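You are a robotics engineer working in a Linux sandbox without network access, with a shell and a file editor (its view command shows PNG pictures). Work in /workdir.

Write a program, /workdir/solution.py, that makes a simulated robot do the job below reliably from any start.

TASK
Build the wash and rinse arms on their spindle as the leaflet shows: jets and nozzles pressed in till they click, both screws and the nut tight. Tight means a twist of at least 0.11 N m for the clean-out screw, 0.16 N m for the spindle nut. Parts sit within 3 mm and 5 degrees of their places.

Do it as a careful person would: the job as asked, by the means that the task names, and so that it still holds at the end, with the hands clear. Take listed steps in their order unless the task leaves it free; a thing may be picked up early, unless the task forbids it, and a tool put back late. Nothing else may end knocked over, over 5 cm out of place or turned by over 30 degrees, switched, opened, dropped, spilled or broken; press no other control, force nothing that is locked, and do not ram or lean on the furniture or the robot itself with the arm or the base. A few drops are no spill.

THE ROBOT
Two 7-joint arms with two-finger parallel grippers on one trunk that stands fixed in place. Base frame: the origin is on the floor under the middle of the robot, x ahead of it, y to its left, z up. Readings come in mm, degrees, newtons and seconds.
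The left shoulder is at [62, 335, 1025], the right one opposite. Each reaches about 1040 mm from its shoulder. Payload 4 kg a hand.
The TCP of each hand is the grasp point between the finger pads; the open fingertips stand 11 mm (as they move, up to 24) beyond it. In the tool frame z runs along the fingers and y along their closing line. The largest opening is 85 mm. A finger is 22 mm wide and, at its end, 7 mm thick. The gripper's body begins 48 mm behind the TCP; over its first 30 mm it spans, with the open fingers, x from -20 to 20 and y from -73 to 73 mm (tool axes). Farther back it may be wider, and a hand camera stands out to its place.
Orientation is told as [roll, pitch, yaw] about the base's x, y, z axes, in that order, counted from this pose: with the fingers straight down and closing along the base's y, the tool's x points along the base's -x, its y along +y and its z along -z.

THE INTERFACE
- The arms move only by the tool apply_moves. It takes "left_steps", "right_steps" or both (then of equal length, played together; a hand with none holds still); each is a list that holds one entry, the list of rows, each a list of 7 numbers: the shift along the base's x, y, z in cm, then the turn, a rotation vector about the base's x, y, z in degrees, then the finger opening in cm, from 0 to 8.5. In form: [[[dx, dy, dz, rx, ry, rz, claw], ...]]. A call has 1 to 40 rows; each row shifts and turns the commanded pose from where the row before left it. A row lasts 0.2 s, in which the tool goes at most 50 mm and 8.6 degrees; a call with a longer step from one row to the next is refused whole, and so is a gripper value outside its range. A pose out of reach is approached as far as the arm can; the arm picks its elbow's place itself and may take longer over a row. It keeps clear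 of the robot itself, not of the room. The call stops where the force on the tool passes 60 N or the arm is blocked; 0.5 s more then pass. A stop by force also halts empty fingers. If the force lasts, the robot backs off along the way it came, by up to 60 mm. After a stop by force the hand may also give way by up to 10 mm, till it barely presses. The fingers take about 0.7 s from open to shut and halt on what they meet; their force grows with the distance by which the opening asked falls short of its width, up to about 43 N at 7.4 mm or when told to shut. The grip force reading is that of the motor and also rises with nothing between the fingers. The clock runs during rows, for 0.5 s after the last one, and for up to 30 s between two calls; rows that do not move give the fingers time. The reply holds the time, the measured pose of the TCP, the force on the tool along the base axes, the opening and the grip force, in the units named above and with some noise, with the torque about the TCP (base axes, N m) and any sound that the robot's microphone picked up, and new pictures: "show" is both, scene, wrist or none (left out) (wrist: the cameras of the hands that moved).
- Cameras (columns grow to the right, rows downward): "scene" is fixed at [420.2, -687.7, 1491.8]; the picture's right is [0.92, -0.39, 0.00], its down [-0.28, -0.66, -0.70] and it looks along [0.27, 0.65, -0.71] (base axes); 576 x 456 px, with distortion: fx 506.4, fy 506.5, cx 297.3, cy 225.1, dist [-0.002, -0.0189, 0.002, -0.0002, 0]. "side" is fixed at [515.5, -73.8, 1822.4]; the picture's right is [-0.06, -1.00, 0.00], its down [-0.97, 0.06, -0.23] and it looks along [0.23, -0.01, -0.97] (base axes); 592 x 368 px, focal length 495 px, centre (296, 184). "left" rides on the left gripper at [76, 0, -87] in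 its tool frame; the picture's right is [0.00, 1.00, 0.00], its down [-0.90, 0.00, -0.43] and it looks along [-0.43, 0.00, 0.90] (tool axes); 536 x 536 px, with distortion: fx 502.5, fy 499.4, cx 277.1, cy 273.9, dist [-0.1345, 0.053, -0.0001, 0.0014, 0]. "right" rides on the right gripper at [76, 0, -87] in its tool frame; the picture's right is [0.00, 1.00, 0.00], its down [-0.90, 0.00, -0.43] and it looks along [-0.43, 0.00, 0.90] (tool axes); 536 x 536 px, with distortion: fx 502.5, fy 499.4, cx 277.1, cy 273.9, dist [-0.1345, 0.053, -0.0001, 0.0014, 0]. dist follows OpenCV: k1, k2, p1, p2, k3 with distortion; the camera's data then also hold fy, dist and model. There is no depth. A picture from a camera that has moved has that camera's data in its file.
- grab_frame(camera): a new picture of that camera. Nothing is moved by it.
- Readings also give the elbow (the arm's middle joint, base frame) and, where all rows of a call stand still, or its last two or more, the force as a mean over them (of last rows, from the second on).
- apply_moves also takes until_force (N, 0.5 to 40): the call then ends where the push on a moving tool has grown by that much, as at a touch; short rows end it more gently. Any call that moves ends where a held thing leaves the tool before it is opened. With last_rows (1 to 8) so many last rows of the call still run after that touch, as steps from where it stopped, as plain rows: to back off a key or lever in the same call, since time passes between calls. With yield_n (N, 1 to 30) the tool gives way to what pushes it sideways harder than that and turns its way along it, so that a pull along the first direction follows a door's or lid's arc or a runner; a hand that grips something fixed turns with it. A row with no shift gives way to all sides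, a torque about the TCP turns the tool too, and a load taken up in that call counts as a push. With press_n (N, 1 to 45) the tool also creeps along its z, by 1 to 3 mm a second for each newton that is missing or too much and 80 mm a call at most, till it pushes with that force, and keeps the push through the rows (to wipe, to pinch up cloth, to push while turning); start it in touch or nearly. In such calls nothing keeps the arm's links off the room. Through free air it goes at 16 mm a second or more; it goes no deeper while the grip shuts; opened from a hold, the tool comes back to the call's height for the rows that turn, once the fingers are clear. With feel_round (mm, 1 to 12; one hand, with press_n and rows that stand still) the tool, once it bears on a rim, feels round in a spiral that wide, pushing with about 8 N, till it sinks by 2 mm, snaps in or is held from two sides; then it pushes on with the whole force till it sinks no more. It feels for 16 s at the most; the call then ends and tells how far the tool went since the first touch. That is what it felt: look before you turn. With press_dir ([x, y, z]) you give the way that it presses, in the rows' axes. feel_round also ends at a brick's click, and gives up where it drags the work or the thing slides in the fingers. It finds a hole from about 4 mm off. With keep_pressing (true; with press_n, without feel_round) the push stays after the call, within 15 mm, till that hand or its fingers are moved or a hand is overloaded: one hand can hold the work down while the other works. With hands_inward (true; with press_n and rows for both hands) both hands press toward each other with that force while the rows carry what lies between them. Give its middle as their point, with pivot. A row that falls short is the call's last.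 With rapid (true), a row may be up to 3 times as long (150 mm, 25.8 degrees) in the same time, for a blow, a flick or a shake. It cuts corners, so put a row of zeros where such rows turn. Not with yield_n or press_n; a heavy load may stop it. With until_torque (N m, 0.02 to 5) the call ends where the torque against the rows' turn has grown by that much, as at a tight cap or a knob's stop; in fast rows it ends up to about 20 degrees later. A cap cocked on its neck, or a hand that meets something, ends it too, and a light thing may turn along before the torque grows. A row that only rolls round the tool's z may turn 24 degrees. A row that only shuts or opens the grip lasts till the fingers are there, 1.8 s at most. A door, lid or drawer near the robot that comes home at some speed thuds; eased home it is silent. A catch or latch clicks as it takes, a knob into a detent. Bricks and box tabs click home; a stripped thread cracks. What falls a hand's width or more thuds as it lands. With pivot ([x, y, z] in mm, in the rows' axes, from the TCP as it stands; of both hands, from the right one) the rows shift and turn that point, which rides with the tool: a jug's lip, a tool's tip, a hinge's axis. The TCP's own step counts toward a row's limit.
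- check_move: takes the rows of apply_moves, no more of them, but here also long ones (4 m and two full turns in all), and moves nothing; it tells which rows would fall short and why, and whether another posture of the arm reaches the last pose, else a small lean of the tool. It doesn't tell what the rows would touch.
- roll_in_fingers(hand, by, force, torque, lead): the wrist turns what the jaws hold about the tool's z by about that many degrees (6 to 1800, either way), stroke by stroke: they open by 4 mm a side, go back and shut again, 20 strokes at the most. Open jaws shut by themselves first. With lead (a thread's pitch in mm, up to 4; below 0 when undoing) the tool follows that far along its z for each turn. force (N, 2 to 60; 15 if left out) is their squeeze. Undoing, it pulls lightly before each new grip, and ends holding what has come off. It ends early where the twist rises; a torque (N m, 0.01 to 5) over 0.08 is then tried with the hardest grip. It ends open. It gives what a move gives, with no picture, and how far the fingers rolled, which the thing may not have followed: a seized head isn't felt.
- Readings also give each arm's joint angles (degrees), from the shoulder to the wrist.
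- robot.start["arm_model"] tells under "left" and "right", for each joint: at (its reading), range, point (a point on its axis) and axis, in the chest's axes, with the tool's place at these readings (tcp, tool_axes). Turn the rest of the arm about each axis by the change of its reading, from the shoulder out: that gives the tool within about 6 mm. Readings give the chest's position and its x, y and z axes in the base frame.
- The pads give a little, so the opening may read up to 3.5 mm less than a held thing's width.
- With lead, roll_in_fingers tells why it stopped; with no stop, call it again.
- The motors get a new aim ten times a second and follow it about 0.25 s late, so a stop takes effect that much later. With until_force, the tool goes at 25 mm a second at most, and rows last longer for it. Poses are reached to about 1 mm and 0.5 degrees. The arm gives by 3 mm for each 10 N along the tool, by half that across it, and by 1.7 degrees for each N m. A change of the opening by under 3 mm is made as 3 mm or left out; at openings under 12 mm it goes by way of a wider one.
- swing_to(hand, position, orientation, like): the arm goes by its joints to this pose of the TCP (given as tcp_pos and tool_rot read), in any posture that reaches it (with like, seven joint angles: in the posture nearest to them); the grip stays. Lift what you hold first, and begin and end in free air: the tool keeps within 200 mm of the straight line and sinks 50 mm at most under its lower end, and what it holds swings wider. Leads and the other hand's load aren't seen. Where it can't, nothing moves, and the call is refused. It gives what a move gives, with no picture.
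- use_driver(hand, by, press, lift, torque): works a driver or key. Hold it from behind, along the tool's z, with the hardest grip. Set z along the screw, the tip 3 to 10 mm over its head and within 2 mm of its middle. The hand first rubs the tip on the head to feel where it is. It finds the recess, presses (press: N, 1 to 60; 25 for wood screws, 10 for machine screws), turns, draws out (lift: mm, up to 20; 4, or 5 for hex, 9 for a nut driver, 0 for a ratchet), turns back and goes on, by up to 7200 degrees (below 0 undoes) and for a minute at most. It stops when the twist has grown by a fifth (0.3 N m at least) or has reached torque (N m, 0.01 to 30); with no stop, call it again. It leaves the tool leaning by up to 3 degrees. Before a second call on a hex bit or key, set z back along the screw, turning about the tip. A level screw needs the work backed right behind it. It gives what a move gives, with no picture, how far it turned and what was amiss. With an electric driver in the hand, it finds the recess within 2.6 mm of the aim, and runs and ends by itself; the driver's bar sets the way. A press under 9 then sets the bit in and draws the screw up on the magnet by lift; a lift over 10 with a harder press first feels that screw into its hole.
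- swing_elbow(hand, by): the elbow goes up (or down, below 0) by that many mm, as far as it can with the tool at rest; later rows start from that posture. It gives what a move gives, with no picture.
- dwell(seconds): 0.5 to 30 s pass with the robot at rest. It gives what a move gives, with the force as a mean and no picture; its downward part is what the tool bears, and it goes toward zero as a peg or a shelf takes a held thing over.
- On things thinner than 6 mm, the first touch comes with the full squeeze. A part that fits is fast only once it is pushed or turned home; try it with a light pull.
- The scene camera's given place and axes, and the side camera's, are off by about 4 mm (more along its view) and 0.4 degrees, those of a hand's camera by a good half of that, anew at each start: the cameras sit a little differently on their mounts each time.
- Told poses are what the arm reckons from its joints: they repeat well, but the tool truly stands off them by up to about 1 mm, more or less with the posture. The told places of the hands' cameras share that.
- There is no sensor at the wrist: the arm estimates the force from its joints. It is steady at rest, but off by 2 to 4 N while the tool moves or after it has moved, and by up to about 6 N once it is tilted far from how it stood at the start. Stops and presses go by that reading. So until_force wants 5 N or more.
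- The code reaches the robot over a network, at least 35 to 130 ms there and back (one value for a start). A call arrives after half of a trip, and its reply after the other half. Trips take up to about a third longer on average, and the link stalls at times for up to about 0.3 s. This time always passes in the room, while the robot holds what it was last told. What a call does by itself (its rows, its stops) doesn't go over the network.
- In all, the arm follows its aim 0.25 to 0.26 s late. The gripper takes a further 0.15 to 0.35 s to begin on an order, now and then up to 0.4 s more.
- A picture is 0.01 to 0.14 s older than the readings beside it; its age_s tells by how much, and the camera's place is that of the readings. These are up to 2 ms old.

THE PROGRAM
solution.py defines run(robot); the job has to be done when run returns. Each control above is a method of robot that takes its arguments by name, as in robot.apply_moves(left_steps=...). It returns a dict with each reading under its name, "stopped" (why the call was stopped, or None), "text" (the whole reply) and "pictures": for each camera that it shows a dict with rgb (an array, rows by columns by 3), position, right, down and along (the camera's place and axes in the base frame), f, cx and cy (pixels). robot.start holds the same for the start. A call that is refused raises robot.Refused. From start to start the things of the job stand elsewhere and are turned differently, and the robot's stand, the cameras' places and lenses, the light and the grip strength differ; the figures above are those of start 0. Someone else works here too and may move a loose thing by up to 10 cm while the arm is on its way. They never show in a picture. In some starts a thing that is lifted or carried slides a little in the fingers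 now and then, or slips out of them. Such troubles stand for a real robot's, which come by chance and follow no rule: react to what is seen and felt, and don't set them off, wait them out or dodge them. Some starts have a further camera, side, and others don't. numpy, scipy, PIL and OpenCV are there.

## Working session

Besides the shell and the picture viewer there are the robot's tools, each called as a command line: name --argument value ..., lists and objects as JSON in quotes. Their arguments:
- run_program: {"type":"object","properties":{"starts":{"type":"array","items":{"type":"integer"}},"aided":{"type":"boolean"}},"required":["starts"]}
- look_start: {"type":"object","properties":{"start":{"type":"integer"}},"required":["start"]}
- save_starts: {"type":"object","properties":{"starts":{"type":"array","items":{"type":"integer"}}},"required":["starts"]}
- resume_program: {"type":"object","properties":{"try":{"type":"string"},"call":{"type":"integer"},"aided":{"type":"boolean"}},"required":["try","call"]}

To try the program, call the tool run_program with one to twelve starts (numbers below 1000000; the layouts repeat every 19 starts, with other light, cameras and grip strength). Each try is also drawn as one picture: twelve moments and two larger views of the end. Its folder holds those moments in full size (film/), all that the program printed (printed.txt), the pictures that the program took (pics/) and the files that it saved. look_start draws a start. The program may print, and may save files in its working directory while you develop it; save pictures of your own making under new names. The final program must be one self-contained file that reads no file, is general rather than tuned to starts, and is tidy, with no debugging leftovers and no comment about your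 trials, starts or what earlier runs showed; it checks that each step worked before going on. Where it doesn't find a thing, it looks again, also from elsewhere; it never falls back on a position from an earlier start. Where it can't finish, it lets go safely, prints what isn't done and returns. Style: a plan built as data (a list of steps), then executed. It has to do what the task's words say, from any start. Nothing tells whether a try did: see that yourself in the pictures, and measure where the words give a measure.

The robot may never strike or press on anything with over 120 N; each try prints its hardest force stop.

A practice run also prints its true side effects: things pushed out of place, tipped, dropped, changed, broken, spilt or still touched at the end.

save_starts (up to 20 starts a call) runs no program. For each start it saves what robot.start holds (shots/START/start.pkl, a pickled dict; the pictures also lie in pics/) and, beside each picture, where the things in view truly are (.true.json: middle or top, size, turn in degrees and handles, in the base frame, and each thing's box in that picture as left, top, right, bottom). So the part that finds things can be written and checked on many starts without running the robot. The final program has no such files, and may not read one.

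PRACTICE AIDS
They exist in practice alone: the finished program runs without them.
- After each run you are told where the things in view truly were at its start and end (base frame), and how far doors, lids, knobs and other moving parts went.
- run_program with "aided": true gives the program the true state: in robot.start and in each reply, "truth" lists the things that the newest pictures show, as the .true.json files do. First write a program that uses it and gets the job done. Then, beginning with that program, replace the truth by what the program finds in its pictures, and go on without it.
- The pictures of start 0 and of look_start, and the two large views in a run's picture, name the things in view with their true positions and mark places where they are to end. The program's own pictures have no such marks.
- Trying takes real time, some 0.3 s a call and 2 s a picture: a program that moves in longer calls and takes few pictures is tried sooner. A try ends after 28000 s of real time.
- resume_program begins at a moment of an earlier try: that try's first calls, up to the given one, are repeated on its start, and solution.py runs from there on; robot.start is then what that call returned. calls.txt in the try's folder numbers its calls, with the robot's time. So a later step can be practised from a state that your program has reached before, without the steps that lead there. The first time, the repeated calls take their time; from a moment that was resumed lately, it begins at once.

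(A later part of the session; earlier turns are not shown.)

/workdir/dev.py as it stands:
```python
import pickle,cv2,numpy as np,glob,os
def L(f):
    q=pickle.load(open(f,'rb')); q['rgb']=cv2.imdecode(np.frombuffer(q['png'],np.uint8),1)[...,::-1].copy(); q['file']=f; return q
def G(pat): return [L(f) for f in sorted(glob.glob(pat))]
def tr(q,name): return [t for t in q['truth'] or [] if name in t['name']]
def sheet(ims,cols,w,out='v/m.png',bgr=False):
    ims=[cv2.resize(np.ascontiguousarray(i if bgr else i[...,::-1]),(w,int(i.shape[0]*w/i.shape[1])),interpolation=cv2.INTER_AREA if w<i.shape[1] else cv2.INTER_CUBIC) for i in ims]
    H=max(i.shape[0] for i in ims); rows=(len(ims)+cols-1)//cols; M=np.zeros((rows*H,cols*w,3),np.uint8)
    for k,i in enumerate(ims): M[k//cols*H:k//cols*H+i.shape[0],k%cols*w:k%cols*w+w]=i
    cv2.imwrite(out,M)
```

```bash
cd /workdir && cat src/vision.py src/parts.py
```

```text
# ---------------------------------------------------------------- seeing

# Hue and its spread, least and most saturation, darkest and lightest value (the table's is 1).
TINTS = {'red': (0, 22, 0.4, 1, 0.1, 9), 'brass': (38, 25, 0.22, 1, 0.1, 9), 'green': (135, 40, 0.15, 1, 0.1, 9),
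         'blue': (214, 20, 0.18, 1, 0.1, 9), 'black': (0, 180, 0, 0.24, 0, 0.75), 'pale': (0, 180, 0, 0.2, 0.55, 9),
         'purple': (270, 28, 0.18, 1, 0.1, 9)}


def circle(diameter, z=0.0, x=0.0, count=32):
    """Edge marks of a level circle: rows of a point and the direction across the edge."""
    angles = np.linspace(0, 2 * np.pi, count, endpoint=False)
    across = np.column_stack([np.cos(angles), np.sin(angles), 0 * angles])
    return np.hstack([across * diameter / 2 + [x, 0, z], across])


def line(start, end, across, count):
    """Edge marks of a straight edge."""
    return np.hstack([np.linspace(start, end, count), np.tile(across, (count, 1))])


def turned(marks, rot):
    return np.hstack([marks[:, :3] @ rot.T, marks[:, 3:] @ rot.T])


def spin(angle):
    return Rotation.from_euler('z', angle, degrees=True).as_matrix()


class View:
    """A picture of a hand's camera, with the hand's pose at that moment."""

    def __init__(self, picture, hand):
        self.rgb = picture['rgb'].astype(np.float32)
        self.tcp, self.rot, self.width = hand.pos, hand.rot, hand.width
        self.eye = np.array(picture['position'], float) + hand.rot @ hand.camera_shift
        self.axes = np.array([picture['right'], picture['down'], picture['along']], float)
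        self.lens = np.array([[picture['f'], 0, picture['cx']], [0, picture.get('fy', picture['f']), picture['cy']], [0, 0, 1]])
        self.dist = np.array(picture.get('dist', [0] * 5), float)
        self.tones = np.log(self.rgb + 25)

    def project(self, points):
        local = (points - self.eye).astype(np.float32) @ self.axes.T.astype(np.float32)
        depth = np.maximum(local[..., 2], 1)
        x, y = np.clip(local[..., 0] / depth, -1, 1), np.clip(local[..., 1] / depth, -1, 1)
        k1, k2, p1, p2, k3 = (float(k) for k in self.dist)
        square = x * x + y * y
        gain = 1 + square * (k1 + square * (k2 + square * k3))
        column = x * gain + 2 * p1 * x * y + p2 * (square + 2 * x * x)
        row = y * gain + 2 * p2 * x * y + p1 * (square + 2 * y * y)
        (fx, _, cx), (_, fy, cy) = self.lens[:2].tolist()
        return column * fx + cx, row * fy + cy

    def on_level(self, pixels, z):
        """Where the rays through these pixels meet the height z."""
        flat = cv2.undistortPoints(np.array(pixels, float).reshape(-1, 1, 2), self.lens, self.dist)[:, 0]
        rays = np.column_stack([flat, np.ones(len(flat))]) @ self.axes
        return self.eye + rays * ((z - self.eye[2]) / rays[:, 2:])

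    def sample(self, image, points):
        return cv2.remap(image, *self.project(points), cv2.INTER_LINEAR, borderMode=cv2.BORDER_REPLICATE)

    def in_sight(self, points):
        """Which points lie in the picture and not behind the fingers."""
        column, row = self.project(points)
        seen = (column > 3) & (row > 3) & (column < self.rgb.shape[1] - 4) & (row < self.rgb.shape[0] - 4)
        eye, local = (self.eye - self.tcp) @ self.rot, (points - self.tcp) @ self.rot
        for x in (12.0, 6.0, 0.0, -6.0, -12.0):
            part = (x - eye[0]) / np.minimum(local[..., 0] - eye[0], -1e-3)
            crossing = eye + part[..., None] * (local - eye)
            behind = finger_end(self.width) + 1 - crossing[..., 2]
            aside = np.abs(crossing[..., 1]) - self.width / 2
            seen &= ~((part < 1.02) & (behind > 0) & (aside > -1.0) & (aside < 9 + behind))
        return seen

    def edge_scores(self, marks, places, angle, width):
        """How well the marks, turned by angle and set at each of the places, lie on edges: 0 to 1."""
        marks = turned(marks, spin(angle))
        pixel = np.linalg.norm(places.mean(axis=0) - self.eye) / self.lens[0, 0]
        width = max(width, 0.8 * pixel)
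        tones = cv2.GaussianBlur(self.tones, (0, 0), max(0.6, 0.5 * width / pixel))
        scores = []
        for batch in np.array_split(places, len(places) // 4000 + 1):
            points = batch[:, None] + marks[:, :3]
            step = self.sample(tones, points + width * marks[:, 3:]) - self.sample(tones, points - width * marks[:, 3:])
            contrast = np.sqrt((step ** 2).sum(axis=2))
            scores.append((contrast / (contrast + 0.4)).mean(axis=1))
        return np.concatenate(scores)

    def fit(self, marks, place, angle=0.0, reach=4.0, swing=0.0, rise=0.0, step=0.7, hide=True):
        """Shift and turn the marks till they lie on the picture's edges. Gives the place, the angle and a score."""
        place = np.array(place, float)
        if hide:
            marks = marks[self.in_sight(place + marks[:, :3] @ spin(angle).T)]
        if len(marks) < 12:
            return place, angle, 0.0
        degrees = np.degrees(1 / np.linalg.norm(marks[:, :2], axis=1).max())
        spans = np.array([reach, reach, rise, swing / degrees])
        while True:
            x, y, z, turns = (step * np.arange(-count, count + 1) for count in np.ceil(spans / step))
            places = place + np.stack(np.meshgrid(x, y, z), axis=-1).reshape(-1, 3)
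            angles = angle + turns * degrees
            scores = np.array([self.edge_scores(marks, places, a, step) for a in angles])
            best = np.unravel_index(scores.argmax(), scores.shape)
            place, angle = places[best[1]], angles[best[0]]
            if step < 0.1:
                return place, float(angle), float(scores.max())
            spans, step = np.minimum(spans, 1.2 * step), step * 0.4

    def tinted(self, tint, points):
        """Which of these points show the named colour."""
        hsv = cv2.cvtColor(self.rgb / 255, cv2.COLOR_RGB2HSV)
        greys = self.rgb[(hsv[..., 1] < 0.2) & (hsv[..., 2] > np.median(hsv[..., 2]) * 0.8)]
        white = np.median(greys, axis=0) if len(greys) > 500 else np.full(3, 190, np.float32)
        hue, saturation, value = cv2.split(cv2.cvtColor(self.rgb / white, cv2.COLOR_RGB2HSV))
        middle, spread, least, most, darkest, lightest = TINTS[tint]
        match = (np.abs(wrap(hue - middle)) <= spread) & (saturation >= least) & (saturation <= most)
        match = (match & (value >= darkest) & (value <= lightest)).astype(np.float32)
        flat = points.reshape(-1, points.shape[-2], 3)
        samples = [self.sample(match, batch) for batch in np.array_split(flat, len(flat) // 20000 + 1)]
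        return np.concatenate(samples).reshape(points.shape[:-1]) > 0.5

    def search(self, part, z, on_mat):
        """All the upright parts of this kind whose tops are at height z, as (place, angle, score), best first."""
        offsets = np.arange(-230, 231, 1.5)
        places = self.on_level([self.lens[:2, 2]], z)[0] + np.stack(np.meshgrid(offsets, offsets, [0.0]), axis=-1).reshape(-1, 3)
        places = places[self.in_sight(places)]
        if len(places):
            places = places[self.tinted(part.tint, places[:, None] + part.face).mean(axis=1) >= part.share]
        if len(places) and on_mat:
            border = circle(part.diameter + 18, MAT - z, count=16)[:, :3]
            places = places[self.tinted('purple', places[:, None] + border).mean(axis=1) >= 0.3]
        if not len(places):
            return []
        scores, found = self.edge_scores(part.rims, places, 0, 1.2), []
        for _ in range(12):
            place = places[scores.argmax()]
            if scores.max() < 0.15:
                break
            scores[np.linalg.norm(places - place, axis=1) < 24] = 0
            if part.outline is None:
                found.append(self.fit(part.rims, place, reach=1.5))
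            elif len(found) < 4:
                place, angle, _ = self.fit(part.marks, place, reach=1.5, swing=90, step=1.5)
                found.append(self.fit(part.marks, place, angle, reach=1.5, swing=1))
        return sorted((item for item in found if item[2] >= part.clear), key=lambda item: -item[2])


def pad_marks(width):
    """The outlines of both finger pads, in the tool's axes."""
    end, marks = finger_end(width), []
    for side in (-1, 1):
        face, back = side * width / 2, side * (width / 2 + 1.4)
        marks += [line([-7, face, end], [7, face, end], [0, 1, 0], 14),
                  line([-10.7, face, end - 4], [-10.7, face, end - 16], [0, 1, 0], 10),
                  line([11, back, end - 4], [11, back, end - 30], [0, 1, 0], 14),
                  line([9.6, face, end - 1.4], [9.6, back, end - 1.4], [0.7, 0, 0.7], 6)]
    return np.vstack(marks)


# ---------------------------------------------------------------- the kit

def bar_marks(length, width, z, hub, holes):
    """Edge marks of an arm's bar along x, with its holes given as (radius, diameter)."""
    marks = []
    for end in (-1, 1):
        marks += [line([end * (hub / 2 + 6), side * width / 2, z], [end * (length / 2 - 3), side * width / 2, z], [0, 1, 0], 16)
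                  for side in (-1, 1)]
        marks += [line([end * length / 2, -width / 3, z], [end * length / 2, width / 3, z], [1, 0, 0], 4)]
        marks += [circle(diameter, z, end * radius, 8) for radius, diameter in holes]
    return np.vstack(marks)


def plate_marks(length, width, z):
    marks = []
    for side in (-1, 1):
        marks += [line([16 - length / 2, side * width / 2, z], [length / 2 - 16, side * width / 2, z], [0, 1, 0], 30),
                  line([side * length / 2, 16 - width / 2, z], [side * length / 2, width / 2 - 16, z], [1, 0, 0], 22)]
    return np.vstack(marks)


class Part:
    """One kind of part. Depths count down from its top.

    top: the height of its top where it lies ready; seated: the same once it is fitted.
    rims: (diameter, depth) of the round edges that show from above; face: diameters at which its tint shows,
    on at least this share of the points; clear: the least score of a find.
    grip: how deep the fingers take it; tilt: how far the hand leans meanwhile.
    """

    def __init__(self, name, tint, diameter, height, top, seated, rims, face, grip=0.0, tilt=35,
                 share=0.6, clear=0.33, outline=None, **more):
        self.name, self.tint, self.diameter, self.height, self.top, self.seated = name, tint, diameter, height, top, seated
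        self.rims = np.vstack([circle(size, -depth) for size, depth in rims])
        self.face = np.vstack([circle(size, count=10)[:, :3] for size in face])
        self.grip, self.tilt, self.share, self.clear, self.outline = grip, tilt, share, clear, outline
        self.marks = self.rims if outline is None else np.vstack([self.rims, outline])
        self.__dict__.update(more)


MAT = 748
SPINDLE_TIP = 900
TIP_MARKS = np.vstack([circle(8), circle(9.8, -1), circle(13.4, -16), circle(16, -17)])

STAND = Part('spindle stand', 'pale', 52, 46, 786, 786, [(52, 0), (64, 30)], [100], clear=0.3,
             outline=plate_marks(180, 130, -36))
THRUST_WASHER = Part('thrust washer', 'red', 42, 9, 757, 795, [(41.8, 0), (19, 0)], [30], grip=7.5)
BUSH = Part('bearing bush', 'brass', 24, 34, 782, 829, [(23.6, 0.5), (17.6, 1)], [21], grip=20, share=0.3)
SPACER = Part('arm spacer', 'black', 28, 22, 770, 851, [(27.8, 0), (18.8, 0)], [23.5], grip=16)
TOP_WASHER = Part('top washer', 'green', 30, 8, 756, 883, [(29.6, 0), (19, 0)], [24.5], grip=6.5)
NUT = Part('spindle nut', 'pale', 34, 24, 772, 908, [(33.6, 0)], [8, 18, 28], grip=15, share=0.9, pitch=1.5)
WASH_ARM = Part('wash arm', 'pale', 44, 33, 781, 828, [(43.8, 0), (27.4, 0)], [36], grip=13, skew=25, bar=823, breadth=30,
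                outline=bar_marks(280, 30, -5, 44, [(44, 11), (72, 11), (100, 11), (126, 16)]))
RINSE_ARM = Part('rinse arm', 'pale', 32, 24, 772, 875, [(31.6, 0), (16.6, 1.5)], [26], grip=16, skew=15, bar=872, breadth=18,
                 outline=bar_marks(250, 18, -3, 32, [(58, 8), (112, 8)]))
SCREW = Part('clean-out screw', 'black', 26, 33, 781, 843, [(24, 0), (26, 1.5)], [8, 18], grip=14, tilt=15, share=0.9, clear=0.2,
             arm=WASH_ARM, hole=np.vstack([circle(16.5), circle(14.5, -1)]), pitch=2.0)
JET = Part('wash jet', 'blue', 16, 21, 769, 834, [(3.2, 0), (12, 0), (16, 2)], [8, 13], grip=9.5, tilt=25, clear=0.27,
           arm=WASH_ARM, hole=np.vstack([circle(11.5), circle(9.5, -1)]))
NOZZLE = Part('rinse nozzle', 'brass', 14, 20, 768, 884, [(3.2, 0), (10, 0), (13.8, 3)], [7, 12], grip=10.5, tilt=30, share=0.15,
              arm=RINSE_ARM, hole=np.vstack([circle(8.5), circle(7.3, -0.6)]))
```

```bash
cd /workdir && cat src/job.py
```

```text
# ---------------------------------------------------------------- the job

class Job:
    """The steps of the work, and what is known of the things on the table."""

    def __init__(self, robot):
        self.robot = robot
        self.left, self.right = Hand(robot, 'left'), Hand(robot, 'right')
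        self.rest = {self.left: np.array([590.0, 245, 1050]), self.right: np.array([600.0, -345, 1030])}
        self.spindle, self.plate = None, None
        self.angles = {}    # for each arm on the spindle, where its first half points

    # ---- looking about

    def wake(self):
        """Bring both hands over their mats and find how each camera sits, from the fingers in its picture."""
        for hand in (self.right, self.left):
            hand.swing(self.rest[hand], lean(0, 35))
            shifts = []
            for offset in ([25, 0, -20], [0, 0, 0]):
                hand.go((self.rest[hand] + offset, lean(0, 35), 40), opening=85)
                self.robot.tag = 'calib'  #D
                view = hand.look()
                place, _, score = view.fit(turned(pad_marks(85.2), view.rot), view.tcp, reach=8, rise=9, step=1.0, hide=False)
                if score < 0.4:
                    raise Trouble(f'the {hand.side} camera does not show its fingers')
                shifts.append((view.tcp - place) @ view.rot)
            hand.camera_shift = hand.camera_shift + np.mean(shifts, axis=0)
            log('calib', np.round(shifts, 2), score)  #D

    def park(self, hand):
        if np.linalg.norm(hand.aim - self.rest[hand]) > 5:
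            hand.travel(self.rest[hand], lean(0, 35), opening=None if hand.part else 85)

    def other(self, hand):
        return self.left if hand is self.right else self.right

    def overlook(self, hand, place, height, azimuth, tilt=35):
        """Take a picture from this height with the place in its middle."""
        rot = lean(azimuth, tilt)
        along = rot @ [-0.43, 0, 0.9]
        pos = place + along * (height - place[2]) / along[2] - rot @ CAMERA
        hand.travel(hand.within_reach(pos, rot), rot, opening=None if hand.part else 85)
        return hand.look()

    def find_stand(self, hand=None):
        hand = hand or self.right
        self.park(self.other(hand))
        middle = np.array([735.0, -75, STAND.top]) if self.spindle is None else at_height(self.spindle, STAND.top)
        self.robot.tag = 'stand'  #D
        for offset in ([0, 0, 0], [-90, 0, 0], [80, 0, 0], [0, 90, 0], [0, -90, 0]):
            view = self.overlook(hand, middle + offset, 1130, bearing(middle - hand.shoulder))
            found = view.search(STAND, STAND.top, on_mat=False)
            log('stand', found[:2])  #D
            if found:
                self.spindle, self.plate, _ = found[0]
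                return
        raise Trouble('the stand is not to be seen')

    def sight_spindle(self, view):
        """Measure the spindle's place anew in a close picture."""
        place, angle, score = view.fit(STAND.marks, at_height(self.spindle, STAND.top), self.plate, reach=6, swing=3, step=1.0)
        tip, _, tip_score = view.fit(TIP_MARKS, at_height(place, SPINDLE_TIP), reach=2.5, step=0.4)
        log('spindle', place.round(1), round(angle, 1), round(score, 2), tip.round(2), round(tip_score, 2))  #D
        if score < 0.25:
            raise Moved('the stand is not where it was')
        self.spindle, self.plate = tip if tip_score > 0.3 else place, angle

    def find(self, hand, part):
        """Look over the hand's mat for a part of this kind. Gives its top's place and its angle."""
        self.robot.tag = 'survey'  #D
        for offset in ([0, 0, 0], [50, -45, -30], [-40, 45, 0]):
            hand.travel(self.rest[hand] + offset, lean(0, 35), opening=85)
            found = hand.look().search(part, part.top, on_mat=True)
            log('find', part.name, [(p[:2].round(1).tolist(), round(a), round(s, 2)) for p, a, s in found])  #D
            if found:
                return found[0][:2]
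        raise Trouble(f'no {part.name} is to be seen')

    # ---- taking and holding

    def take(self, hand, part):
        """Pick a part off its mat, unless the hand has it already."""
        if hand.part is part:
            return
        place, angle = self.find(hand, part)
        azimuth = 0.0
        if part.outline is not None:
            azimuth = min((wrap(angle + turn) for turn in (part.skew, -part.skew, 180 + part.skew, 180 - part.skew)),
                          key=lambda turn: hand.span(place, lean(turn, part.tilt)))
        rot = lean(azimuth, part.tilt)
        hand.travel(at_height(place, 797) - toe(rot, part.diameter), rot, opening=part.diameter + 10)
        self.robot.tag = 'near'  #D
        view = hand.look()
        place, angle, score = view.fit(part.marks, place, angle, reach=5, swing=0 if part.outline is None else 2, step=0.5)
        log('near', place.round(2), round(angle, 1), round(score, 2), view.tinted(part.tint, place + part.face).mean())  #D
        self.robot.show(part.name, near=place)  #D
        if score < part.clear * 0.8 or view.tinted(part.tint, place + part.face).mean() < part.share / 2:
            raise Trouble(f'the {part.name} is not where it was seen')
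        grasp = place - UP * part.grip - heading(azimuth) * 1.5 - toe(rot, part.diameter)
        hand.go((grasp + UP * (part.grip + 4), rot, 15))
        if not hand.move((grasp, rot, 4), until_force=9) and hand.pos[2] > grasp[2] + 1.5:
            hand.go((hand.pos + UP * 40, None, 20))
            raise Trouble(f'the fingers met something on their way down to the {part.name}')
        hand.go(opening=0)
        hand.part, hand.hold = part, (place - hand.pos) @ hand.rot * [1, 0, 1]
        hand.go((grasp + UP * 14, rot, 4), (grasp + UP * 45, rot, 16))
        self.check_hold(hand)

    def check_hold(self, hand, view=None):
        """See that the part is still in the fingers, and how it sits there."""
        part = hand.part
        if abs(hand.width + 0.6 - part.diameter) > 2.5:
            hand.part = None
            raise Trouble(f'the {part.name} is not in the fingers')
        self.robot.tag = 'held'  #D
        view = view or hand.look()
        top, _, score = view.fit(part.rims, hand.held_top(), reach=3, step=0.4)
        log('held', part.name, 'shift', ((top - hand.held_top()) @ spin(bearing(hand.rot[:, 0]))).round(2), round(score, 2), top.round(1))  #D
        self.robot.show(part.name, near=top)  #D
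        if score >= part.clear * 0.7:
            hand.hold = (top - hand.pos) @ hand.rot

    def let_go(self, hand, rise):
        hand.go(opening=hand.part.diameter + 9)
        hand.part = None
        hand.go((hand.aim + UP * 12, None, 6), (hand.aim + UP * rise, None, 25))

    # ---- rings and arms

    def over_spindle(self, hand, aside=0.0):
        """Bring the held part right over the spindle's tip. A closed one is held aside for the look."""
        part = hand.part
        self.park(self.other(hand))
        azimuth = bearing(self.spindle - hand.shoulder)
        rot = lean(azimuth, part.tilt)
        for _ in range(4):
            expected = at_height(self.spindle, SPINDLE_TIP + 12 + part.height)
            hand.travel(hand.carrying(expected - heading(azimuth) * aside, rot), rot)
            self.robot.tag = 'tip'  #D
            view = hand.look()
            self.check_hold(hand, view)
            self.sight_spindle(view)
            if gap(self.spindle, hand.held_top() + heading(azimuth) * aside) < 2:
                hand.settle(hand.carrying(at_height(self.spindle, SPINDLE_TIP + 4 + part.height), rot), rot, 0.5)
                return
        raise Trouble(f'the {part.name} does not come over the spindle')

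    def lower(self, hand, z, step, limit=8):
        """Lower the held part till its top is at height z or it bears on something. Gives how far it is short."""
        for _ in range(6):
            before = hand.held_top()[2]
            arrived = hand.move((hand.aim + UP * (z - before), None, step), until_force=limit)
            if arrived or hand.held_top()[2] > before - 1 or hand.held_top()[2] < z + 2.5:
                break
        return hand.held_top()[2] - z

    def feel_in(self, hand, radius):
        """Feel round with the held part till it drops into its place."""
        hand.play([np.zeros(6)] * 3, press_n=6, press_dir=[0, 0, -1], feel_round=radius)
        hand.aim, hand.aim_rot = hand.pos, hand.rot

    def stack(self, part):
        """Slide a ring or an arm down the spindle."""
        hand = self.left
        self.take(hand, part)
        self.over_spindle(hand)
        for _ in range(3):
            short = self.lower(hand, part.seated - 1.5, 5) - 1.5
            log('lowered', round(short, 1))  #D
            if short < 3:
                break
            self.feel_in(hand, 3)
        else:
            hand.go((at_height(hand.aim, CRUISE - 20), None, 15))
            raise Trouble(f'the {part.name} does not go down the spindle')
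        self.let_go(hand, 955 - hand.aim[2])
        self.robot.tag = 'placed'  #D
        view = self.overlook(hand, at_height(self.spindle, part.seated), 1130, bearing(self.spindle - hand.shoulder))
        self.robot.show(part.name, 'stand')  #D
        if part.outline is not None:
            _, angle, score = view.fit(part.marks, at_height(self.spindle, part.seated), reach=2, swing=90, step=1.2)
            log('arm', angle, score)  #D
            working = self.working_angle(part)
            self.angles[part] = working + wrap(angle - working, 180)

    # ---- turning the arms

    def working_angle(self, arm):
        """Where a half of this arm points while the right hand fills its holes."""
        return bearing(self.right.shoulder - self.spindle) if arm is WASH_ARM else -62.0

    def measure_arm(self, arm, hand):
        """Look at an arm from above and note where it points."""
        self.park(self.other(hand))
        self.robot.tag = 'arm'  #D
        view = self.overlook(hand, at_height(self.spindle, arm.seated), 1150, bearing(self.spindle - hand.shoulder))
        place, plate, score = view.fit(STAND.marks, at_height(self.spindle, STAND.top), self.plate, reach=6, swing=4, step=1.0)
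        log('plate', place.round(1), round(plate, 1), round(score, 2))  #D
        if score < 0.25:
            raise Moved('the stand is not where it was')
        self.plate = plate
        _, angle, score = view.fit(arm.marks, at_height(place, arm.seated), self.angles[arm], reach=2, swing=90, step=1.2)
        log('arm', arm.name, round(angle, 1), round(score, 2), 'expected', round(self.angles[arm], 1))  #D
        self.robot.show(arm.name, 'stand')  #D
        if score < 0.25:
            raise Trouble(f'the {arm.name} is not to be seen on the spindle')
        self.angles[arm] += wrap(angle - self.angles[arm], 180)

    def least_tilt(self, hand, places, azimuth):
        """The most upright pose in which the shut fingertips reach all these places."""
        for tilt in range(10, 50, 5):
            rot = lean(azimuth, tilt)
            if all(hand.span(place - toe(rot, 0), rot) < LONGEST_SPAN - 8 for place in places):
                break
        return rot

    def push_round(self, arm, by):
        """Push an arm round with the right hand's fingertips, by this angle or as far as one push takes it."""
        hand, way, radius = self.right, np.sign(by), 100.0
        toward = bearing(hand.shoulder - self.spindle)
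        start = toward + way * ((way * (self.angles[arm] - toward) + 85) % 180 - 85)
        by = way * min(abs(by), 115 - way * (start - toward))
        z = arm.bar - 13

        def lead(angle):
            across = np.radians(angle - toward)
            return np.degrees(np.arcsin((12 * abs(np.sin(across)) + 7.5 * abs(np.cos(across)) + arm.breadth / 2) / radius))

        first, last = start - way * (lead(start) + 7), start + by - way * lead(start + by)
        slow = way * max(way * last - 8, way * first)
        angles = [*np.arange(first, slow, way * 4), *np.arange(slow, last, way * 1.2), last]
        places = [at_height(self.spindle, z) + heading(angle) * radius + heading(toward) * 8 for angle in angles]
        rot = self.least_tilt(hand, places, toward + 180)
        path = [place - toe(rot, 0) for place in places]
        hand.travel(path[0] + UP * 45, rot, opening=0)
        if hand.move((path[0], rot, 5), until_force=7):
            hand.move(*[(pos, rot, 45) for pos in path[1:]], until_force=14)
            self.angles[arm] += by
        back = -way * heading(bearing(hand.pos + toe(rot, 0) - self.spindle) + 90) * 5
        hand.go((hand.aim + back, None, 5), (hand.aim + back + UP * 50, None, 20))

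    def turn(self, arm, angle, tolerance, period=360):
        """Turn an arm till its first half points that way (with a period of 180, either half)."""
        for _ in range(7):
            if abs(wrap(angle - self.angles[arm], period)) <= tolerance:
                return
            self.park(self.left)
            self.push_round(arm, wrap(angle - self.angles[arm], period))
            self.measure_arm(arm, self.right)
        raise Trouble(f'the {arm.name} does not turn as it should')

    def present(self, arm, half):
        self.turn(arm, self.working_angle(arm) - 180 * half, 10)

    # ---- screws, jets and nozzles

    def over_hole(self, part, half, radius):
        """Bring the held part right over its hole. Gives the hole's place."""
        hand, arm = self.right, part.arm
        azimuth = bearing(self.spindle - hand.shoulder)
        if arm is RINSE_ARM:
            azimuth = bearing(self.spindle + heading(self.working_angle(arm)) * radius - hand.shoulder)
        rot = lean(azimuth, part.tilt)
        nadir = (rot @ (CAMERA - hand.hold)) * [1, 1, 0]
        for _ in range(3):
            outward = heading(self.angles[arm] + 180 * half)
            hole = at_height(self.spindle, arm.bar) + outward * radius
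            hand.travel(hand.carrying(hole + UP * (30 + part.height) - nadir, rot), rot)
            self.robot.tag = 'hole'  #D
            view = hand.look()
            self.check_hold(hand, view)
            hub, angle, score = view.fit(arm.marks, at_height(self.spindle, arm.seated), self.angles[arm], reach=2.5, swing=12, step=0.8)
            guess = at_height(hub, arm.bar) + heading(angle + 180 * half) * radius
            hole, _, hole_score = view.fit(part.hole, guess, reach=2, step=0.3)
            log('hole', hub.round(1), round(angle, 1), round(score, 2), hole.round(2), (hole - guess).round(1), round(hole_score, 2))  #D
            self.robot.show(arm.name)  #D
            if score < 0.2 or hole_score < 0.2:
                raise Moved(f'the hole for the {part.name} is not to be seen')
            self.angles[arm] = angle
            if gap(hole, view.eye) < 10:
                hand.go((hand.carrying(hole + UP * (22 + part.height), rot), rot, 20))
                hand.settle(hand.carrying(hole + UP * (3 + part.height), rot), rot, 0.3)
                log('miss', (hand.held_top() - hole).round(2))  #D
                return hole
        raise Trouble(f'the {part.name} does not come over its hole')

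    def press(self, hand, most):
        """Press straight down, harder and harder, till something clicks or the force is reached. Then ease off."""
        idle, total, clicked = hand.force, np.zeros(3), False
        for _ in range(24):
            load = hand.force - idle
            if clicked or load[2] >= most or hand.stopped and total.any():
                break
            shift = np.clip(load * 0.15, -1.5, 1.5) * [1, 1, 0] - UP * min(3.0, 0.5 + (most - load[2]) * 0.4)
            hand.play([np.concatenate([shift / 2, np.zeros(3)])] * 2)
            total, clicked = total + shift, hand.clicked
        if hand.stopped:
            hand.aim, hand.aim_rot = hand.pos, hand.rot
        else:
            start, hand.aim = hand.aim, hand.aim + total
            hand.move((at_height(start, hand.pos[2] + 1), None, 5))
        return clicked

    def plug(self, part, half, radius):
        """Press a jet or a nozzle into its hole till it clicks."""
        hand, arm = self.right, part.arm
        if not hand.part:
            self.present(arm, half)
        if arm is RINSE_ARM:
            self.steady(arm, 1 - half)
        self.take(hand, part)
        hole = self.over_hole(part, half, radius)
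        short = self.lower(hand, part.seated - 14, 1.5, limit=6) - 14
        log('entered', round(short, 1), (hand.held_top() - hole).round(1))  #D
        self.robot.tag = 'entered'; hand.look(); self.robot.show(part.name, arm.name, near=hole)  #D
        if short > 4.5:
            self.feel_in(hand, 2)
            log('felt', (hand.held_top() - hole).round(1))  #D
            self.robot.tag = 'felt'; hand.look(); self.robot.show(part.name, arm.name, near=hole)  #D
        clicked = self.press(hand, 32)
        self.robot.tag = 'pressed'; hand.look(); self.robot.show(part.name, arm.name, near=hole)  #D
        top = hand.held_top()
        self.let_go(hand, 22)
        if not clicked:
            rot = self.least_tilt(hand, [top], bearing(hand.rot[:, 0]))
            hand.go((top + UP * 8 - toe(rot, 0), rot, 10), opening=0)
            hand.move((top - UP * 12 - toe(rot, 0), rot, 2), until_force=6)
            clicked = self.press(hand, 52)
            hand.go((hand.aim + UP * 25, None, 10))
        self.robot.tag = 'done'; hand.look(); self.robot.show(part.name, arm.name, near=hole)  #D
        log('CLICKED', clicked)  #D
        hand.go((hand.aim + UP * 25, None, 25))

    def steady(self, arm, half):
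        """Hold a half of the arm with the left hand, so that it stays put."""
        hand = self.left
        if hand.part is arm:
            return
        self.park(self.right)
        for z in (arm.bar + 45, arm.bar + 20):
            angle = self.angles[arm] + 180 * half
            rot = lean(angle + 180, 35)
            grasp = at_height(self.spindle, arm.bar - 12) + heading(angle) * 85 - toe(rot, arm.breadth)
            hand.travel(grasp + UP * (z - arm.bar + 12), rot, opening=arm.breadth + 24)
            self.robot.tag = 'bar'  #D
            hub, angle, score = hand.look().fit(arm.marks, at_height(self.spindle, arm.seated), self.angles[arm], reach=2.5, swing=8, step=0.8)
            log('bar', hub.round(1), round(angle, 1), round(score, 2))  #D
            if score < 0.25:
                raise Moved(f'the {arm.name} is not where it was')
            self.angles[arm] = angle
        rot = lean(angle + 180 * half + 180, 35)
        grasp = at_height(hub, arm.bar - 12) + heading(angle + 180 * half) * 85 - toe(rot, arm.breadth)
        hand.move((grasp, rot, 5), until_force=8)
        hand.go(opening=0)
        hand.part = arm

    def unsteady(self):
        if self.left.part:
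            self.park(self.right)
            self.let_go(self.left, 60)
            self.park(self.left)

    def screw(self, half):
        """Set a clean-out screw into the end of the wash arm and turn it tight."""
        hand = self.right
        if not hand.part:
            self.present(WASH_ARM, half)
        self.take(hand, SCREW)
        hole = self.over_hole(SCREW, half, 126)
        short = self.lower(hand, SCREW.seated - 12, 2, limit=6) - 12
        log('entered', round(short, 1), (hand.held_top() - hole).round(1))  #D
        self.robot.tag = 'entered'; hand.look(); self.robot.show(SCREW.name, WASH_ARM.name, near=hole)  #D
        top = hand.held_top()
        hand.go(opening=SCREW.diameter + 12)
        hand.part = None
        rot = lean(bearing(hand.rot[:, 0]), 0)
        hand.go((at_height(top, SCREW.seated + 6 - 16) - toe(rot, SCREW.diameter), rot, 5))
        self.robot.tag = 'stood'; hand.look(); self.robot.show(SCREW.name, WASH_ARM.name, near=hole)  #D
        turned_by = 0
        for _ in range(3):
            hand.call('roll_in_fingers', by=1440, force=15, torque=0.25, lead=SCREW.pitch)
            turned_by += hand.reply['fingers rolled']
            if hand.stopped:
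                break
        hand.opening = hand.width
        hand.go((hand.aim + UP * 70, None, 20))
        self.unwind(hand)
        self.measure_arm(WASH_ARM, hand)
        self.robot.show(SCREW.name, near=hole)  #D

    def unwind(self, hand):
        """Roll the tool about its own axis till the last joint is near its middle."""
        by = hand.reply[hand.side + '_joint angles'][6] * (-1 if hand.side == 'left' else 1)
        count = int(abs(by) // 22 + 1)
        hand.play([np.concatenate([np.zeros(3), hand.rot[:, 2] * by / count])] * count)
        hand.aim, hand.aim_rot = hand.pos, hand.rot

    # ---- the nut

    def nut(self):
        """Set the nut on the spindle and turn it down, stroke by stroke, till it is tight."""
        hand = self.left
        self.take(hand, NUT)
        self.over_spindle(hand, aside=32)
        short = self.lower(hand, NUT.seated, 2, limit=6)
        log('nut entered', round(short, 1))  #D
        if short > 12:
            self.feel_in(hand, 3)
            log('nut felt', hand.held_top().round(1))  #D
        top, middle = hand.held_top(), bearing(self.spindle - hand.shoulder)
        half = max(a for a in range(10, 65, 5) if a == 10 or hand.span(hand.carrying(top, lean(middle + a, 35)), lean(middle + a, 35)) < LONGEST_SPAN - 5)
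        stops, total = 0, 0
        for _ in range(60):
            start = bearing(hand.aim_rot[:, 0])
            angles = np.linspace(start, middle - half, int((start - middle + half) / 8) + 2)[1:]
            hand.move(*[(hand.carrying(top - UP * (start - a) / 360 * NUT.pitch, lean(a, 35)), lean(a, 35), 45) for a in angles], until_torque=0.6)
            done = start - bearing(hand.rot[:, 0])
            total += done
            stopped = hand.stopped
            top = top - UP * done / 360 * NUT.pitch
            self.robot.tag = 'nut'  #D
            seen, _, score = hand.look().fit(NUT.rims, hand.held_top(), reach=1.5, rise=3, step=0.5)
            log('stroke', round(done, 1), round(total), 'lag', round(start - middle + half - done, 2), top.round(1), seen.round(1), round(score, 2))  #D
            stops += bool(stopped)
            if stops >= 2 or total > 7.5 * 360:
                break
            hand.go(opening=NUT.diameter + 8)
            angles = np.linspace(bearing(hand.aim_rot[:, 0]), middle + half, int(2 * half / 8) + 2)[1:]
            hand.go(*[(hand.carrying(top, lean(a, 35)), lean(a, 35), 45) for a in angles])
            hand.go(opening=0)
        self.let_go(hand, 50)
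        self.park(hand)

    def swing_clear(self):
        self.turn(RINSE_ARM, self.working_angle(WASH_ARM), 25, 180)

    def line_up(self):
        """Turn both arms along the stand's plate, as the leaflet shows them."""
        self.measure_arm(WASH_ARM, self.right)
        self.measure_arm(RINSE_ARM, self.right)
        for _ in range(5):
            by = wrap(self.plate - self.angles[WASH_ARM], 180)
            if abs(by) <= 2.5:
                break
            middle = self.angles[WASH_ARM] + by / 2 - np.sign(by) * 18
            self.turn(RINSE_ARM, middle + 90, max(8, 50 - abs(by) / 2), 180)
            self.push_round(WASH_ARM, by)
            self.measure_arm(WASH_ARM, self.right)
        self.measure_arm(RINSE_ARM, self.right)
        self.turn(RINSE_ARM, self.plate, 2.5, 180)
        self.park(self.right)


PLAN = [
    ('get ready', Job.wake),
    ('find the stand', Job.find_stand),
    ('thrust washer', Job.stack, THRUST_WASHER),
    ('bearing bush', Job.stack, BUSH),
    ('wash arm', Job.stack, WASH_ARM),
    *[('clean-out screw', Job.screw, half) for half in (0, 1)],
    *[('wash jet', Job.plug, JET, half, radius) for half in (1, 0) for radius in (44, 72, 100)],
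    ('arm spacer', Job.stack, SPACER),
    ('rinse arm', Job.stack, RINSE_ARM),
    *[('rinse nozzle', Job.plug, NOZZLE, 0, radius) for radius in (58, 112)],
    ('let go of the rinse arm', Job.unsteady),
    *[('rinse nozzle', Job.plug, NOZZLE, 1, radius) for radius in (58, 112)],
    ('let go of the rinse arm', Job.unsteady),
    ('swing the rinse arm clear of the mat', Job.swing_clear),
    ('top washer', Job.stack, TOP_WASHER),
    ('spindle nut', Job.nut),
    ('line up the arms', Job.line_up),
]


def carry_out(job, action, arguments):
    """Do one step; after a trouble, look again and try again."""
    lost = False
    for attempt in range(ATTEMPTS):
        try:
            if lost:
                job.find_stand(job.left if job.left.part else job.right)
            return action(job, *arguments)
        except Trouble as trouble:
            log('TROUBLE', trouble)  #D
            lost = isinstance(trouble, Moved)
            if attempt == ATTEMPTS - 1:
                raise


def run(robot):
    robot = Spy(robot)  #D
    job = Job(robot)
    for number, (name, action, *arguments) in enumerate(PLAN):
        if robot.skip(job, number, name): continue  #D
        try:
            carry_out(job, action, arguments)
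        except (Trouble, robot.Refused) as trouble:
            print(f'Stopped at "{name}": {trouble}.')
            return
    print('The arms are built.')
```

```bash
cd /workdir && cat src/dbg.py build.py lg.py vt.py; ls runs; ls runs/018* ; ls start0 start0/pics
```

```text
# ---- development only
import pickle, time, json
_log = open('log.txt', 'w', buffering=1)
def log(*a): print(*a, file=_log)
class Spy:
    def __init__(s, robot):
        s._r = robot; s.start = robot.start; s.Refused = robot.Refused; s.n = 0; s.tag = ''; s.t0 = time.time(); s.truth = robot.start.get('truth'); s.last = robot.start; s.known = {}
        s.note(s.truth)
    def note(s, truth):
        for t in truth or []: s.known[t['name']] = t
    def __getattr__(s, name):
        def f(**kw):
            r = getattr(s._r, name)(**kw); s.n += 1
            if r.get('truth') is not None: s.truth = r['truth']; s.note(s.truth)
            if name != 'grab_frame' and name != 'check_move': s.last = r
            sides = [kw['hand']] if 'hand' in kw else [k[:-6] for k in kw if k.endswith('_steps')]
            opt = {k: (np.round(v, 1).tolist() if not isinstance(v, (str, float, int)) else v) for k, v in kw.items() if not k.endswith('_steps') and k not in ('hand', 'show', 'like')}
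            rows = [len(kw[k][0]) for k in kw if k.endswith('_steps')]
            skip = ('joint angles', 'elbow', 'chest', 'tcp_pos', 'tool_rot', 'ft_force', 'torque:', 'grip_width', 'gripper_force', 'clock', 'joints allow', 'mean force', 'stopped', 'stops so far')
            if name not in ('grab_frame', 'check_move'):
                for h in sides:
                    log(f" {s.n} {h[0]} {name[:4] if name != 'apply_moves' else rows[0]} {opt or ''} {r[h+'_tcp_pos']} {r[h+'_tool_rot']} F{r[h+'_ft_force']} Tz{r[h+'_torque'][2]} w{r[h+'_grip_width']} t{r['clock']}/{time.time()-s.t0:.0f}",
                          '|'.join(l[:120] for l in r['text'].split('\n') if not any(k in l[:32] for k in skip)), ('STOP ' + r['stopped'][-70:][:50] if 'as much as was asked' not in r['stopped'] else 'TOUCH') if r['stopped'] else '')
            for cam, p in (r.get('pictures') or {}).items():
                q = dict(p); q['png'] = cv2.imencode('.png', q.pop('rgb')[..., ::-1])[1].tobytes()
                q['state'] = {k: v for k, v in s.last.items() if k not in ('pictures', 'truth', 'arm_model')}; q['truth'] = r.get('truth'); q['cam'] = cam
                pickle.dump(q, open(f'p{s.n:03d}_{cam[0]}_{s.tag}.pkl', 'wb'))
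            return r
        return f
    def show(s, *names, near=None):
        for n in names:
            ts = [t for t in s.truth or [] if n in t['name']]
            if near is not None and ts: ts = [min(ts, key=lambda t: gap(t['centre'], near))]
            for t in ts: log('    TRUE', t['name'], t['centre'], t['yaw'], t['tilt'], t['foot_top_z'])
    def skip(s, job, number, name):
        if number < FIRST or number > LAST: return True
        hands = (job.left, job.right)
        if number == FIRST and STATE:
            job.spindle, job.plate = np.array(STATE['spindle']), STATE['plate']
            job.angles = {a: STATE['angles'][a.name] for a in (WASH_ARM, RINSE_ARM) if a.name in STATE['angles']}
            for h, d in zip(hands, STATE['hands']):
                h.aim, h.aim_rot, h.camera_shift, h.hold = (np.array(d[k]) for k in ('aim', 'aim_rot', 'camera_shift', 'hold'))
                h.opening = d['opening']; h.part = next((p for p in globals().values() if isinstance(p, Part) and p.name == d['part']), None)
            s.n = STATE['n']
        state = dict(n=s.n, spindle=None if job.spindle is None else job.spindle.tolist(), plate=job.plate, angles={a.name: float(v) for a, v in job.angles.items()},
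                     hands=[dict({k: getattr(h, k).tolist() for k in ('aim', 'aim_rot', 'camera_shift', 'hold')}, opening=float(h.opening), part=h.part and h.part.name) for h in hands])
        json.dump(state, open(f'state{number:02d}.json', 'w'))
        log(f'=== {number} {name} call {s.n} t={s.last["clock"]}')
        return False
"""python build.py dev [first last [run]] | final"""
import sys,json,re
src=lambda n: open(f'src/{n}.py').read()
body=src('motion')+src('vision')+src('parts')
if sys.argv[1]=='dev':
    first,last=(int(a) for a in sys.argv[2:4]) if len(sys.argv)>2 else (0,99)
    state=json.load(open(f'runs/{sys.argv[4]}/state{first:02d}.json')) if len(sys.argv)>4 else None
    text=body+f'FIRST, LAST, STATE = {first}, {last}, {state!r}\n'+src('dbg')+src('job')
    if state: print('resume at call',state['n'])
else:
    text=''.join(l for l in (body+src('job')).splitlines(True) if not l.rstrip().endswith('#D'))
compile(text,'solution.py','exec'); open('solution.py','w').write(text)
import sys,re
"""lg.py run [from step] [to step] [all]"""
run=sys.argv[1]; a=int(sys.argv[2]) if len(sys.argv)>2 else 0; b=int(sys.argv[3]) if len(sys.argv)>3 else 99; full=len(sys.argv)>4
step=0
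for l in open(f'runs/{run}/log.txt'):
    if l.startswith('==='): step=int(l.split()[1])
    if not a<=step<=b: continue
    if re.match(r' \d+ [lr] ',l) and not full and not any(k in l for k in ('STOP','TOUCH','heard','roll','reach')): continue
    l=re.sub(r'np\.float64\(([^)]*)\)',r'\1',l); l=re.sub(r'array\(([^)]*)\)',r'\1',l); l=re.sub(r'(\.\d\d)\d+',r'\1',l); l=re.sub(r' +',' ',l).replace(', ',',').replace("'",'')
    print(l.rstrip()[:230])
from dev import *
import types
src=''.join(open(f'src/{n}.py').read() for n in ('motion','vision','parts'))
exec(src)
SH={}
def hand_of(q):
    s=q['cam']; st=q['state']; h=types.SimpleNamespace()
    h.pos=np.array(st[s+'_tcp_pos'],float); h.rot=Rotation.from_euler('xyz',st[s+'_tool_rot'],degrees=True).as_matrix()@np.diag([-1.,1,-1]); h.width=st[s+'_grip_width']
    h.camera_shift=SH.get((os.path.dirname(q['file']),s),np.zeros(3)); return h
def V(q): return View(q,hand_of(q))
def draw(v,pts,c=None,half=None,zoom=6,col=(0,255,0)):
    u,r=v.project(pts)
    if c is None: cu,cr=(u.min()+u.max())/2,(r.min()+r.max())/2
    else: cu,cr=[float(a) for a in v.project(np.array(c,float))]
    if half is None: half=max(u.max()-u.min(),r.max()-r.min())/2+8
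    z=400/(2*half); M=np.array([[z,0,200-z*cu],[0,z,200-z*cr]])
    im=cv2.warpAffine(v.rgb,M,(400,400),flags=cv2.INTER_CUBIC).clip(0,255).astype(np.uint8)
    for a,b in zip(u,r): cv2.circle(im,(int(round(200+z*(a-cu))),int(round(200+z*(b-cr)))),1,col,-1)
    return im
RUNS=sorted(glob.glob('runs/01[34]_start*'),key=lambda s:int(s.split('start')[1]))
def Q(run,tag): return G(f'{run}/p*_{tag}.pkl')[0]
def calib(q):
    v=View(q,types.SimpleNamespace(**{**hand_of(q).__dict__,'camera_shift':np.zeros(3)}))
    p,a,s=v.fit(turned(pad_marks(85.2),v.rot),v.tcp,reach=8,rise=9,step=1.0,hide=False); return (v.tcp-p)@v.rot
if os.path.exists('v/sh.pkl'): SH.update(pickle.load(open('v/sh.pkl','rb')))
else:
    for run in RUNS:
        for s in ('left','right'): SH[run,s]=np.mean([calib(Q(run,s[0]+t)) for t in ('_survey','_survey2')],0)
    pickle.dump(SH,open('v/sh.pkl','wb'))
import json
def RUN(run):
    st=json.load(open(sorted(glob.glob(f'{run}/state*.json'))[-1]))
    for s,h in zip(('left','right'),st['hands']): SH[run,s]=np.array(h['camera_shift'])
    return run
002_start0
003_start0
004_start0
005_start0
006_start0
007_start0
008_start0
009_start0
010_start0
011_start0
012_start0
013_start1
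013_start2
013_start3
013_start4
013_start5
013_start6
014_start10
014_start11
014_start12
014_start13
014_start14
014_start15
014_start16
014_start17
014_start18
014_start7
014_start8
014_start9
015_start0
016_start0
017_start0
018_start1
018_start10
018_start3
018_start6
runs/018_start1:
calls.txt
film
film.png
log.txt
p003_r_calib.pkl
p005_r_calib.pkl
p008_l_calib.pkl
p010_l_calib.pkl
p012_r_stand.pkl
p014_l_survey.pkl
p016_l_near.pkl
p021_l_held.pkl
p024_l_tip.pkl
p026_l_stand.pkl
p028_l_tip.pkl
p030_l_stand.pkl
p032_l_tip.pkl
pics
printed.txt
solution.py
state00.json
state01.json
state02.json

runs/018_start10:
calls.txt
film
film.png
log.txt
p003_r_calib.pkl
p005_r_calib.pkl
p008_l_calib.pkl
p010_l_calib.pkl
p012_r_stand.pkl
p014_l_survey.pkl
p016_l_near.pkl
p021_l_held.pkl
p024_l_tip.pkl
p031_l_placed.pkl
p033_l_survey.pkl
p035_l_near.pkl
p040_l_held.pkl
p042_l_tip.pkl
p044_l_tip.pkl
p050_l_placed.pkl
p052_l_survey.pkl
p054_l_near.pkl
p059_l_held.pkl
p061_l_tip.pkl
p063_l_stand.pkl
p065_l_stand.pkl
p067_l_stand.pkl
p069_l_tip.pkl
p071_l_stand.pkl
p073_l_stand.pkl
p075_l_stand.pkl
p077_l_stand.pkl
p079_l_tip.pkl
p088_l_placed.pkl
p095_r_arm.pkl
p097_r_survey.pkl
p099_r_near.pkl
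p104_r_held.pkl
p106_r_hole.pkl
p114_r_entered.pkl
p117_r_stood.pkl
p123_r_arm.pkl
p129_r_arm.pkl
p135_r_arm.pkl
p137_r_survey.pkl
p139_r_near.pkl
p144_r_held.pkl
p146_r_hole.pkl
p155_r_entered.pkl
p158_r_stood.pkl
p164_r_arm.pkl
pics
printed.txt
solution.py
state00.json
state01.json
state02.json
state03.json
state04.json
state05.json
state06.json

runs/018_start3:
calls.txt
film
film.png
log.txt
p003_r_calib.pkl
p005_r_calib.pkl
p008_l_calib.pkl
p010_l_calib.pkl
p012_r_stand.pkl
p014_l_survey.pkl
p016_l_near.pkl
p021_l_held.pkl
p024_l_tip.pkl
p026_l_stand.pkl
p028_l_tip.pkl
p034_l_placed.pkl
p036_l_survey.pkl
p038_l_near.pkl
p043_l_held.pkl
p045_l_tip.pkl
p052_l_placed.pkl
p054_l_survey.pkl
p056_l_near.pkl
p061_l_held.pkl
p063_l_tip.pkl
p071_l_placed.pkl
p078_r_arm.pkl
p080_r_survey.pkl
p082_r_near.pkl
p087_r_held.pkl
p089_r_hole.pkl
p096_r_entered.pkl
p099_r_stood.pkl
p105_r_arm.pkl
p111_r_arm.pkl
p117_r_arm.pkl
p119_r_survey.pkl
p121_r_near.pkl
p126_r_held.pkl
p128_r_hole.pkl
p135_r_entered.pkl
p138_r_stood.pkl
p144_r_arm.pkl
pics
printed.txt
solution.py
state00.json
state01.json
state02.json
state03.json
state04.json
state05.json
state06.json

runs/018_start6:
calls.txt
film
film.png
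log.txt
p003_r_calib.pkl
p005_r_calib.pkl
p008_l_calib.pkl
p010_l_calib.pkl
p012_r_stand.pkl
p014_l_survey.pkl
p016_l_near.pkl
p021_l_held.pkl
p024_l_tip.pkl
p026_l_tip.pkl
p032_l_placed.pkl
p034_l_survey.pkl
p036_l_near.pkl
p041_l_held.pkl
p043_l_tip.pkl
p049_l_placed.pkl
p051_l_survey.pkl
p053_l_near.pkl
p058_l_held.pkl
p060_l_tip.pkl
p069_l_placed.pkl
p076_r_arm.pkl
p078_r_survey.pkl
p080_r_near.pkl
p085_r_held.pkl
p087_r_hole.pkl
p092_r_entered.pkl
p095_r_stood.pkl
p101_r_arm.pkl
p107_r_arm.pkl
p113_r_arm.pkl
p115_r_survey.pkl
p117_r_near.pkl
p122_r_held.pkl
p124_r_hole.pkl
p130_r_entered.pkl
p133_r_stood.pkl
p139_r_arm.pkl
pics
printed.txt
solution.py
state00.json
state01.json
state02.json
state03.json
state04.json
state05.json
state06.json
start0:
pics

start0/pics:
000_left.json
000_left.png
000_right.json
000_right.png
000_scene.json
000_scene.png
000_side.json
000_side.png
```

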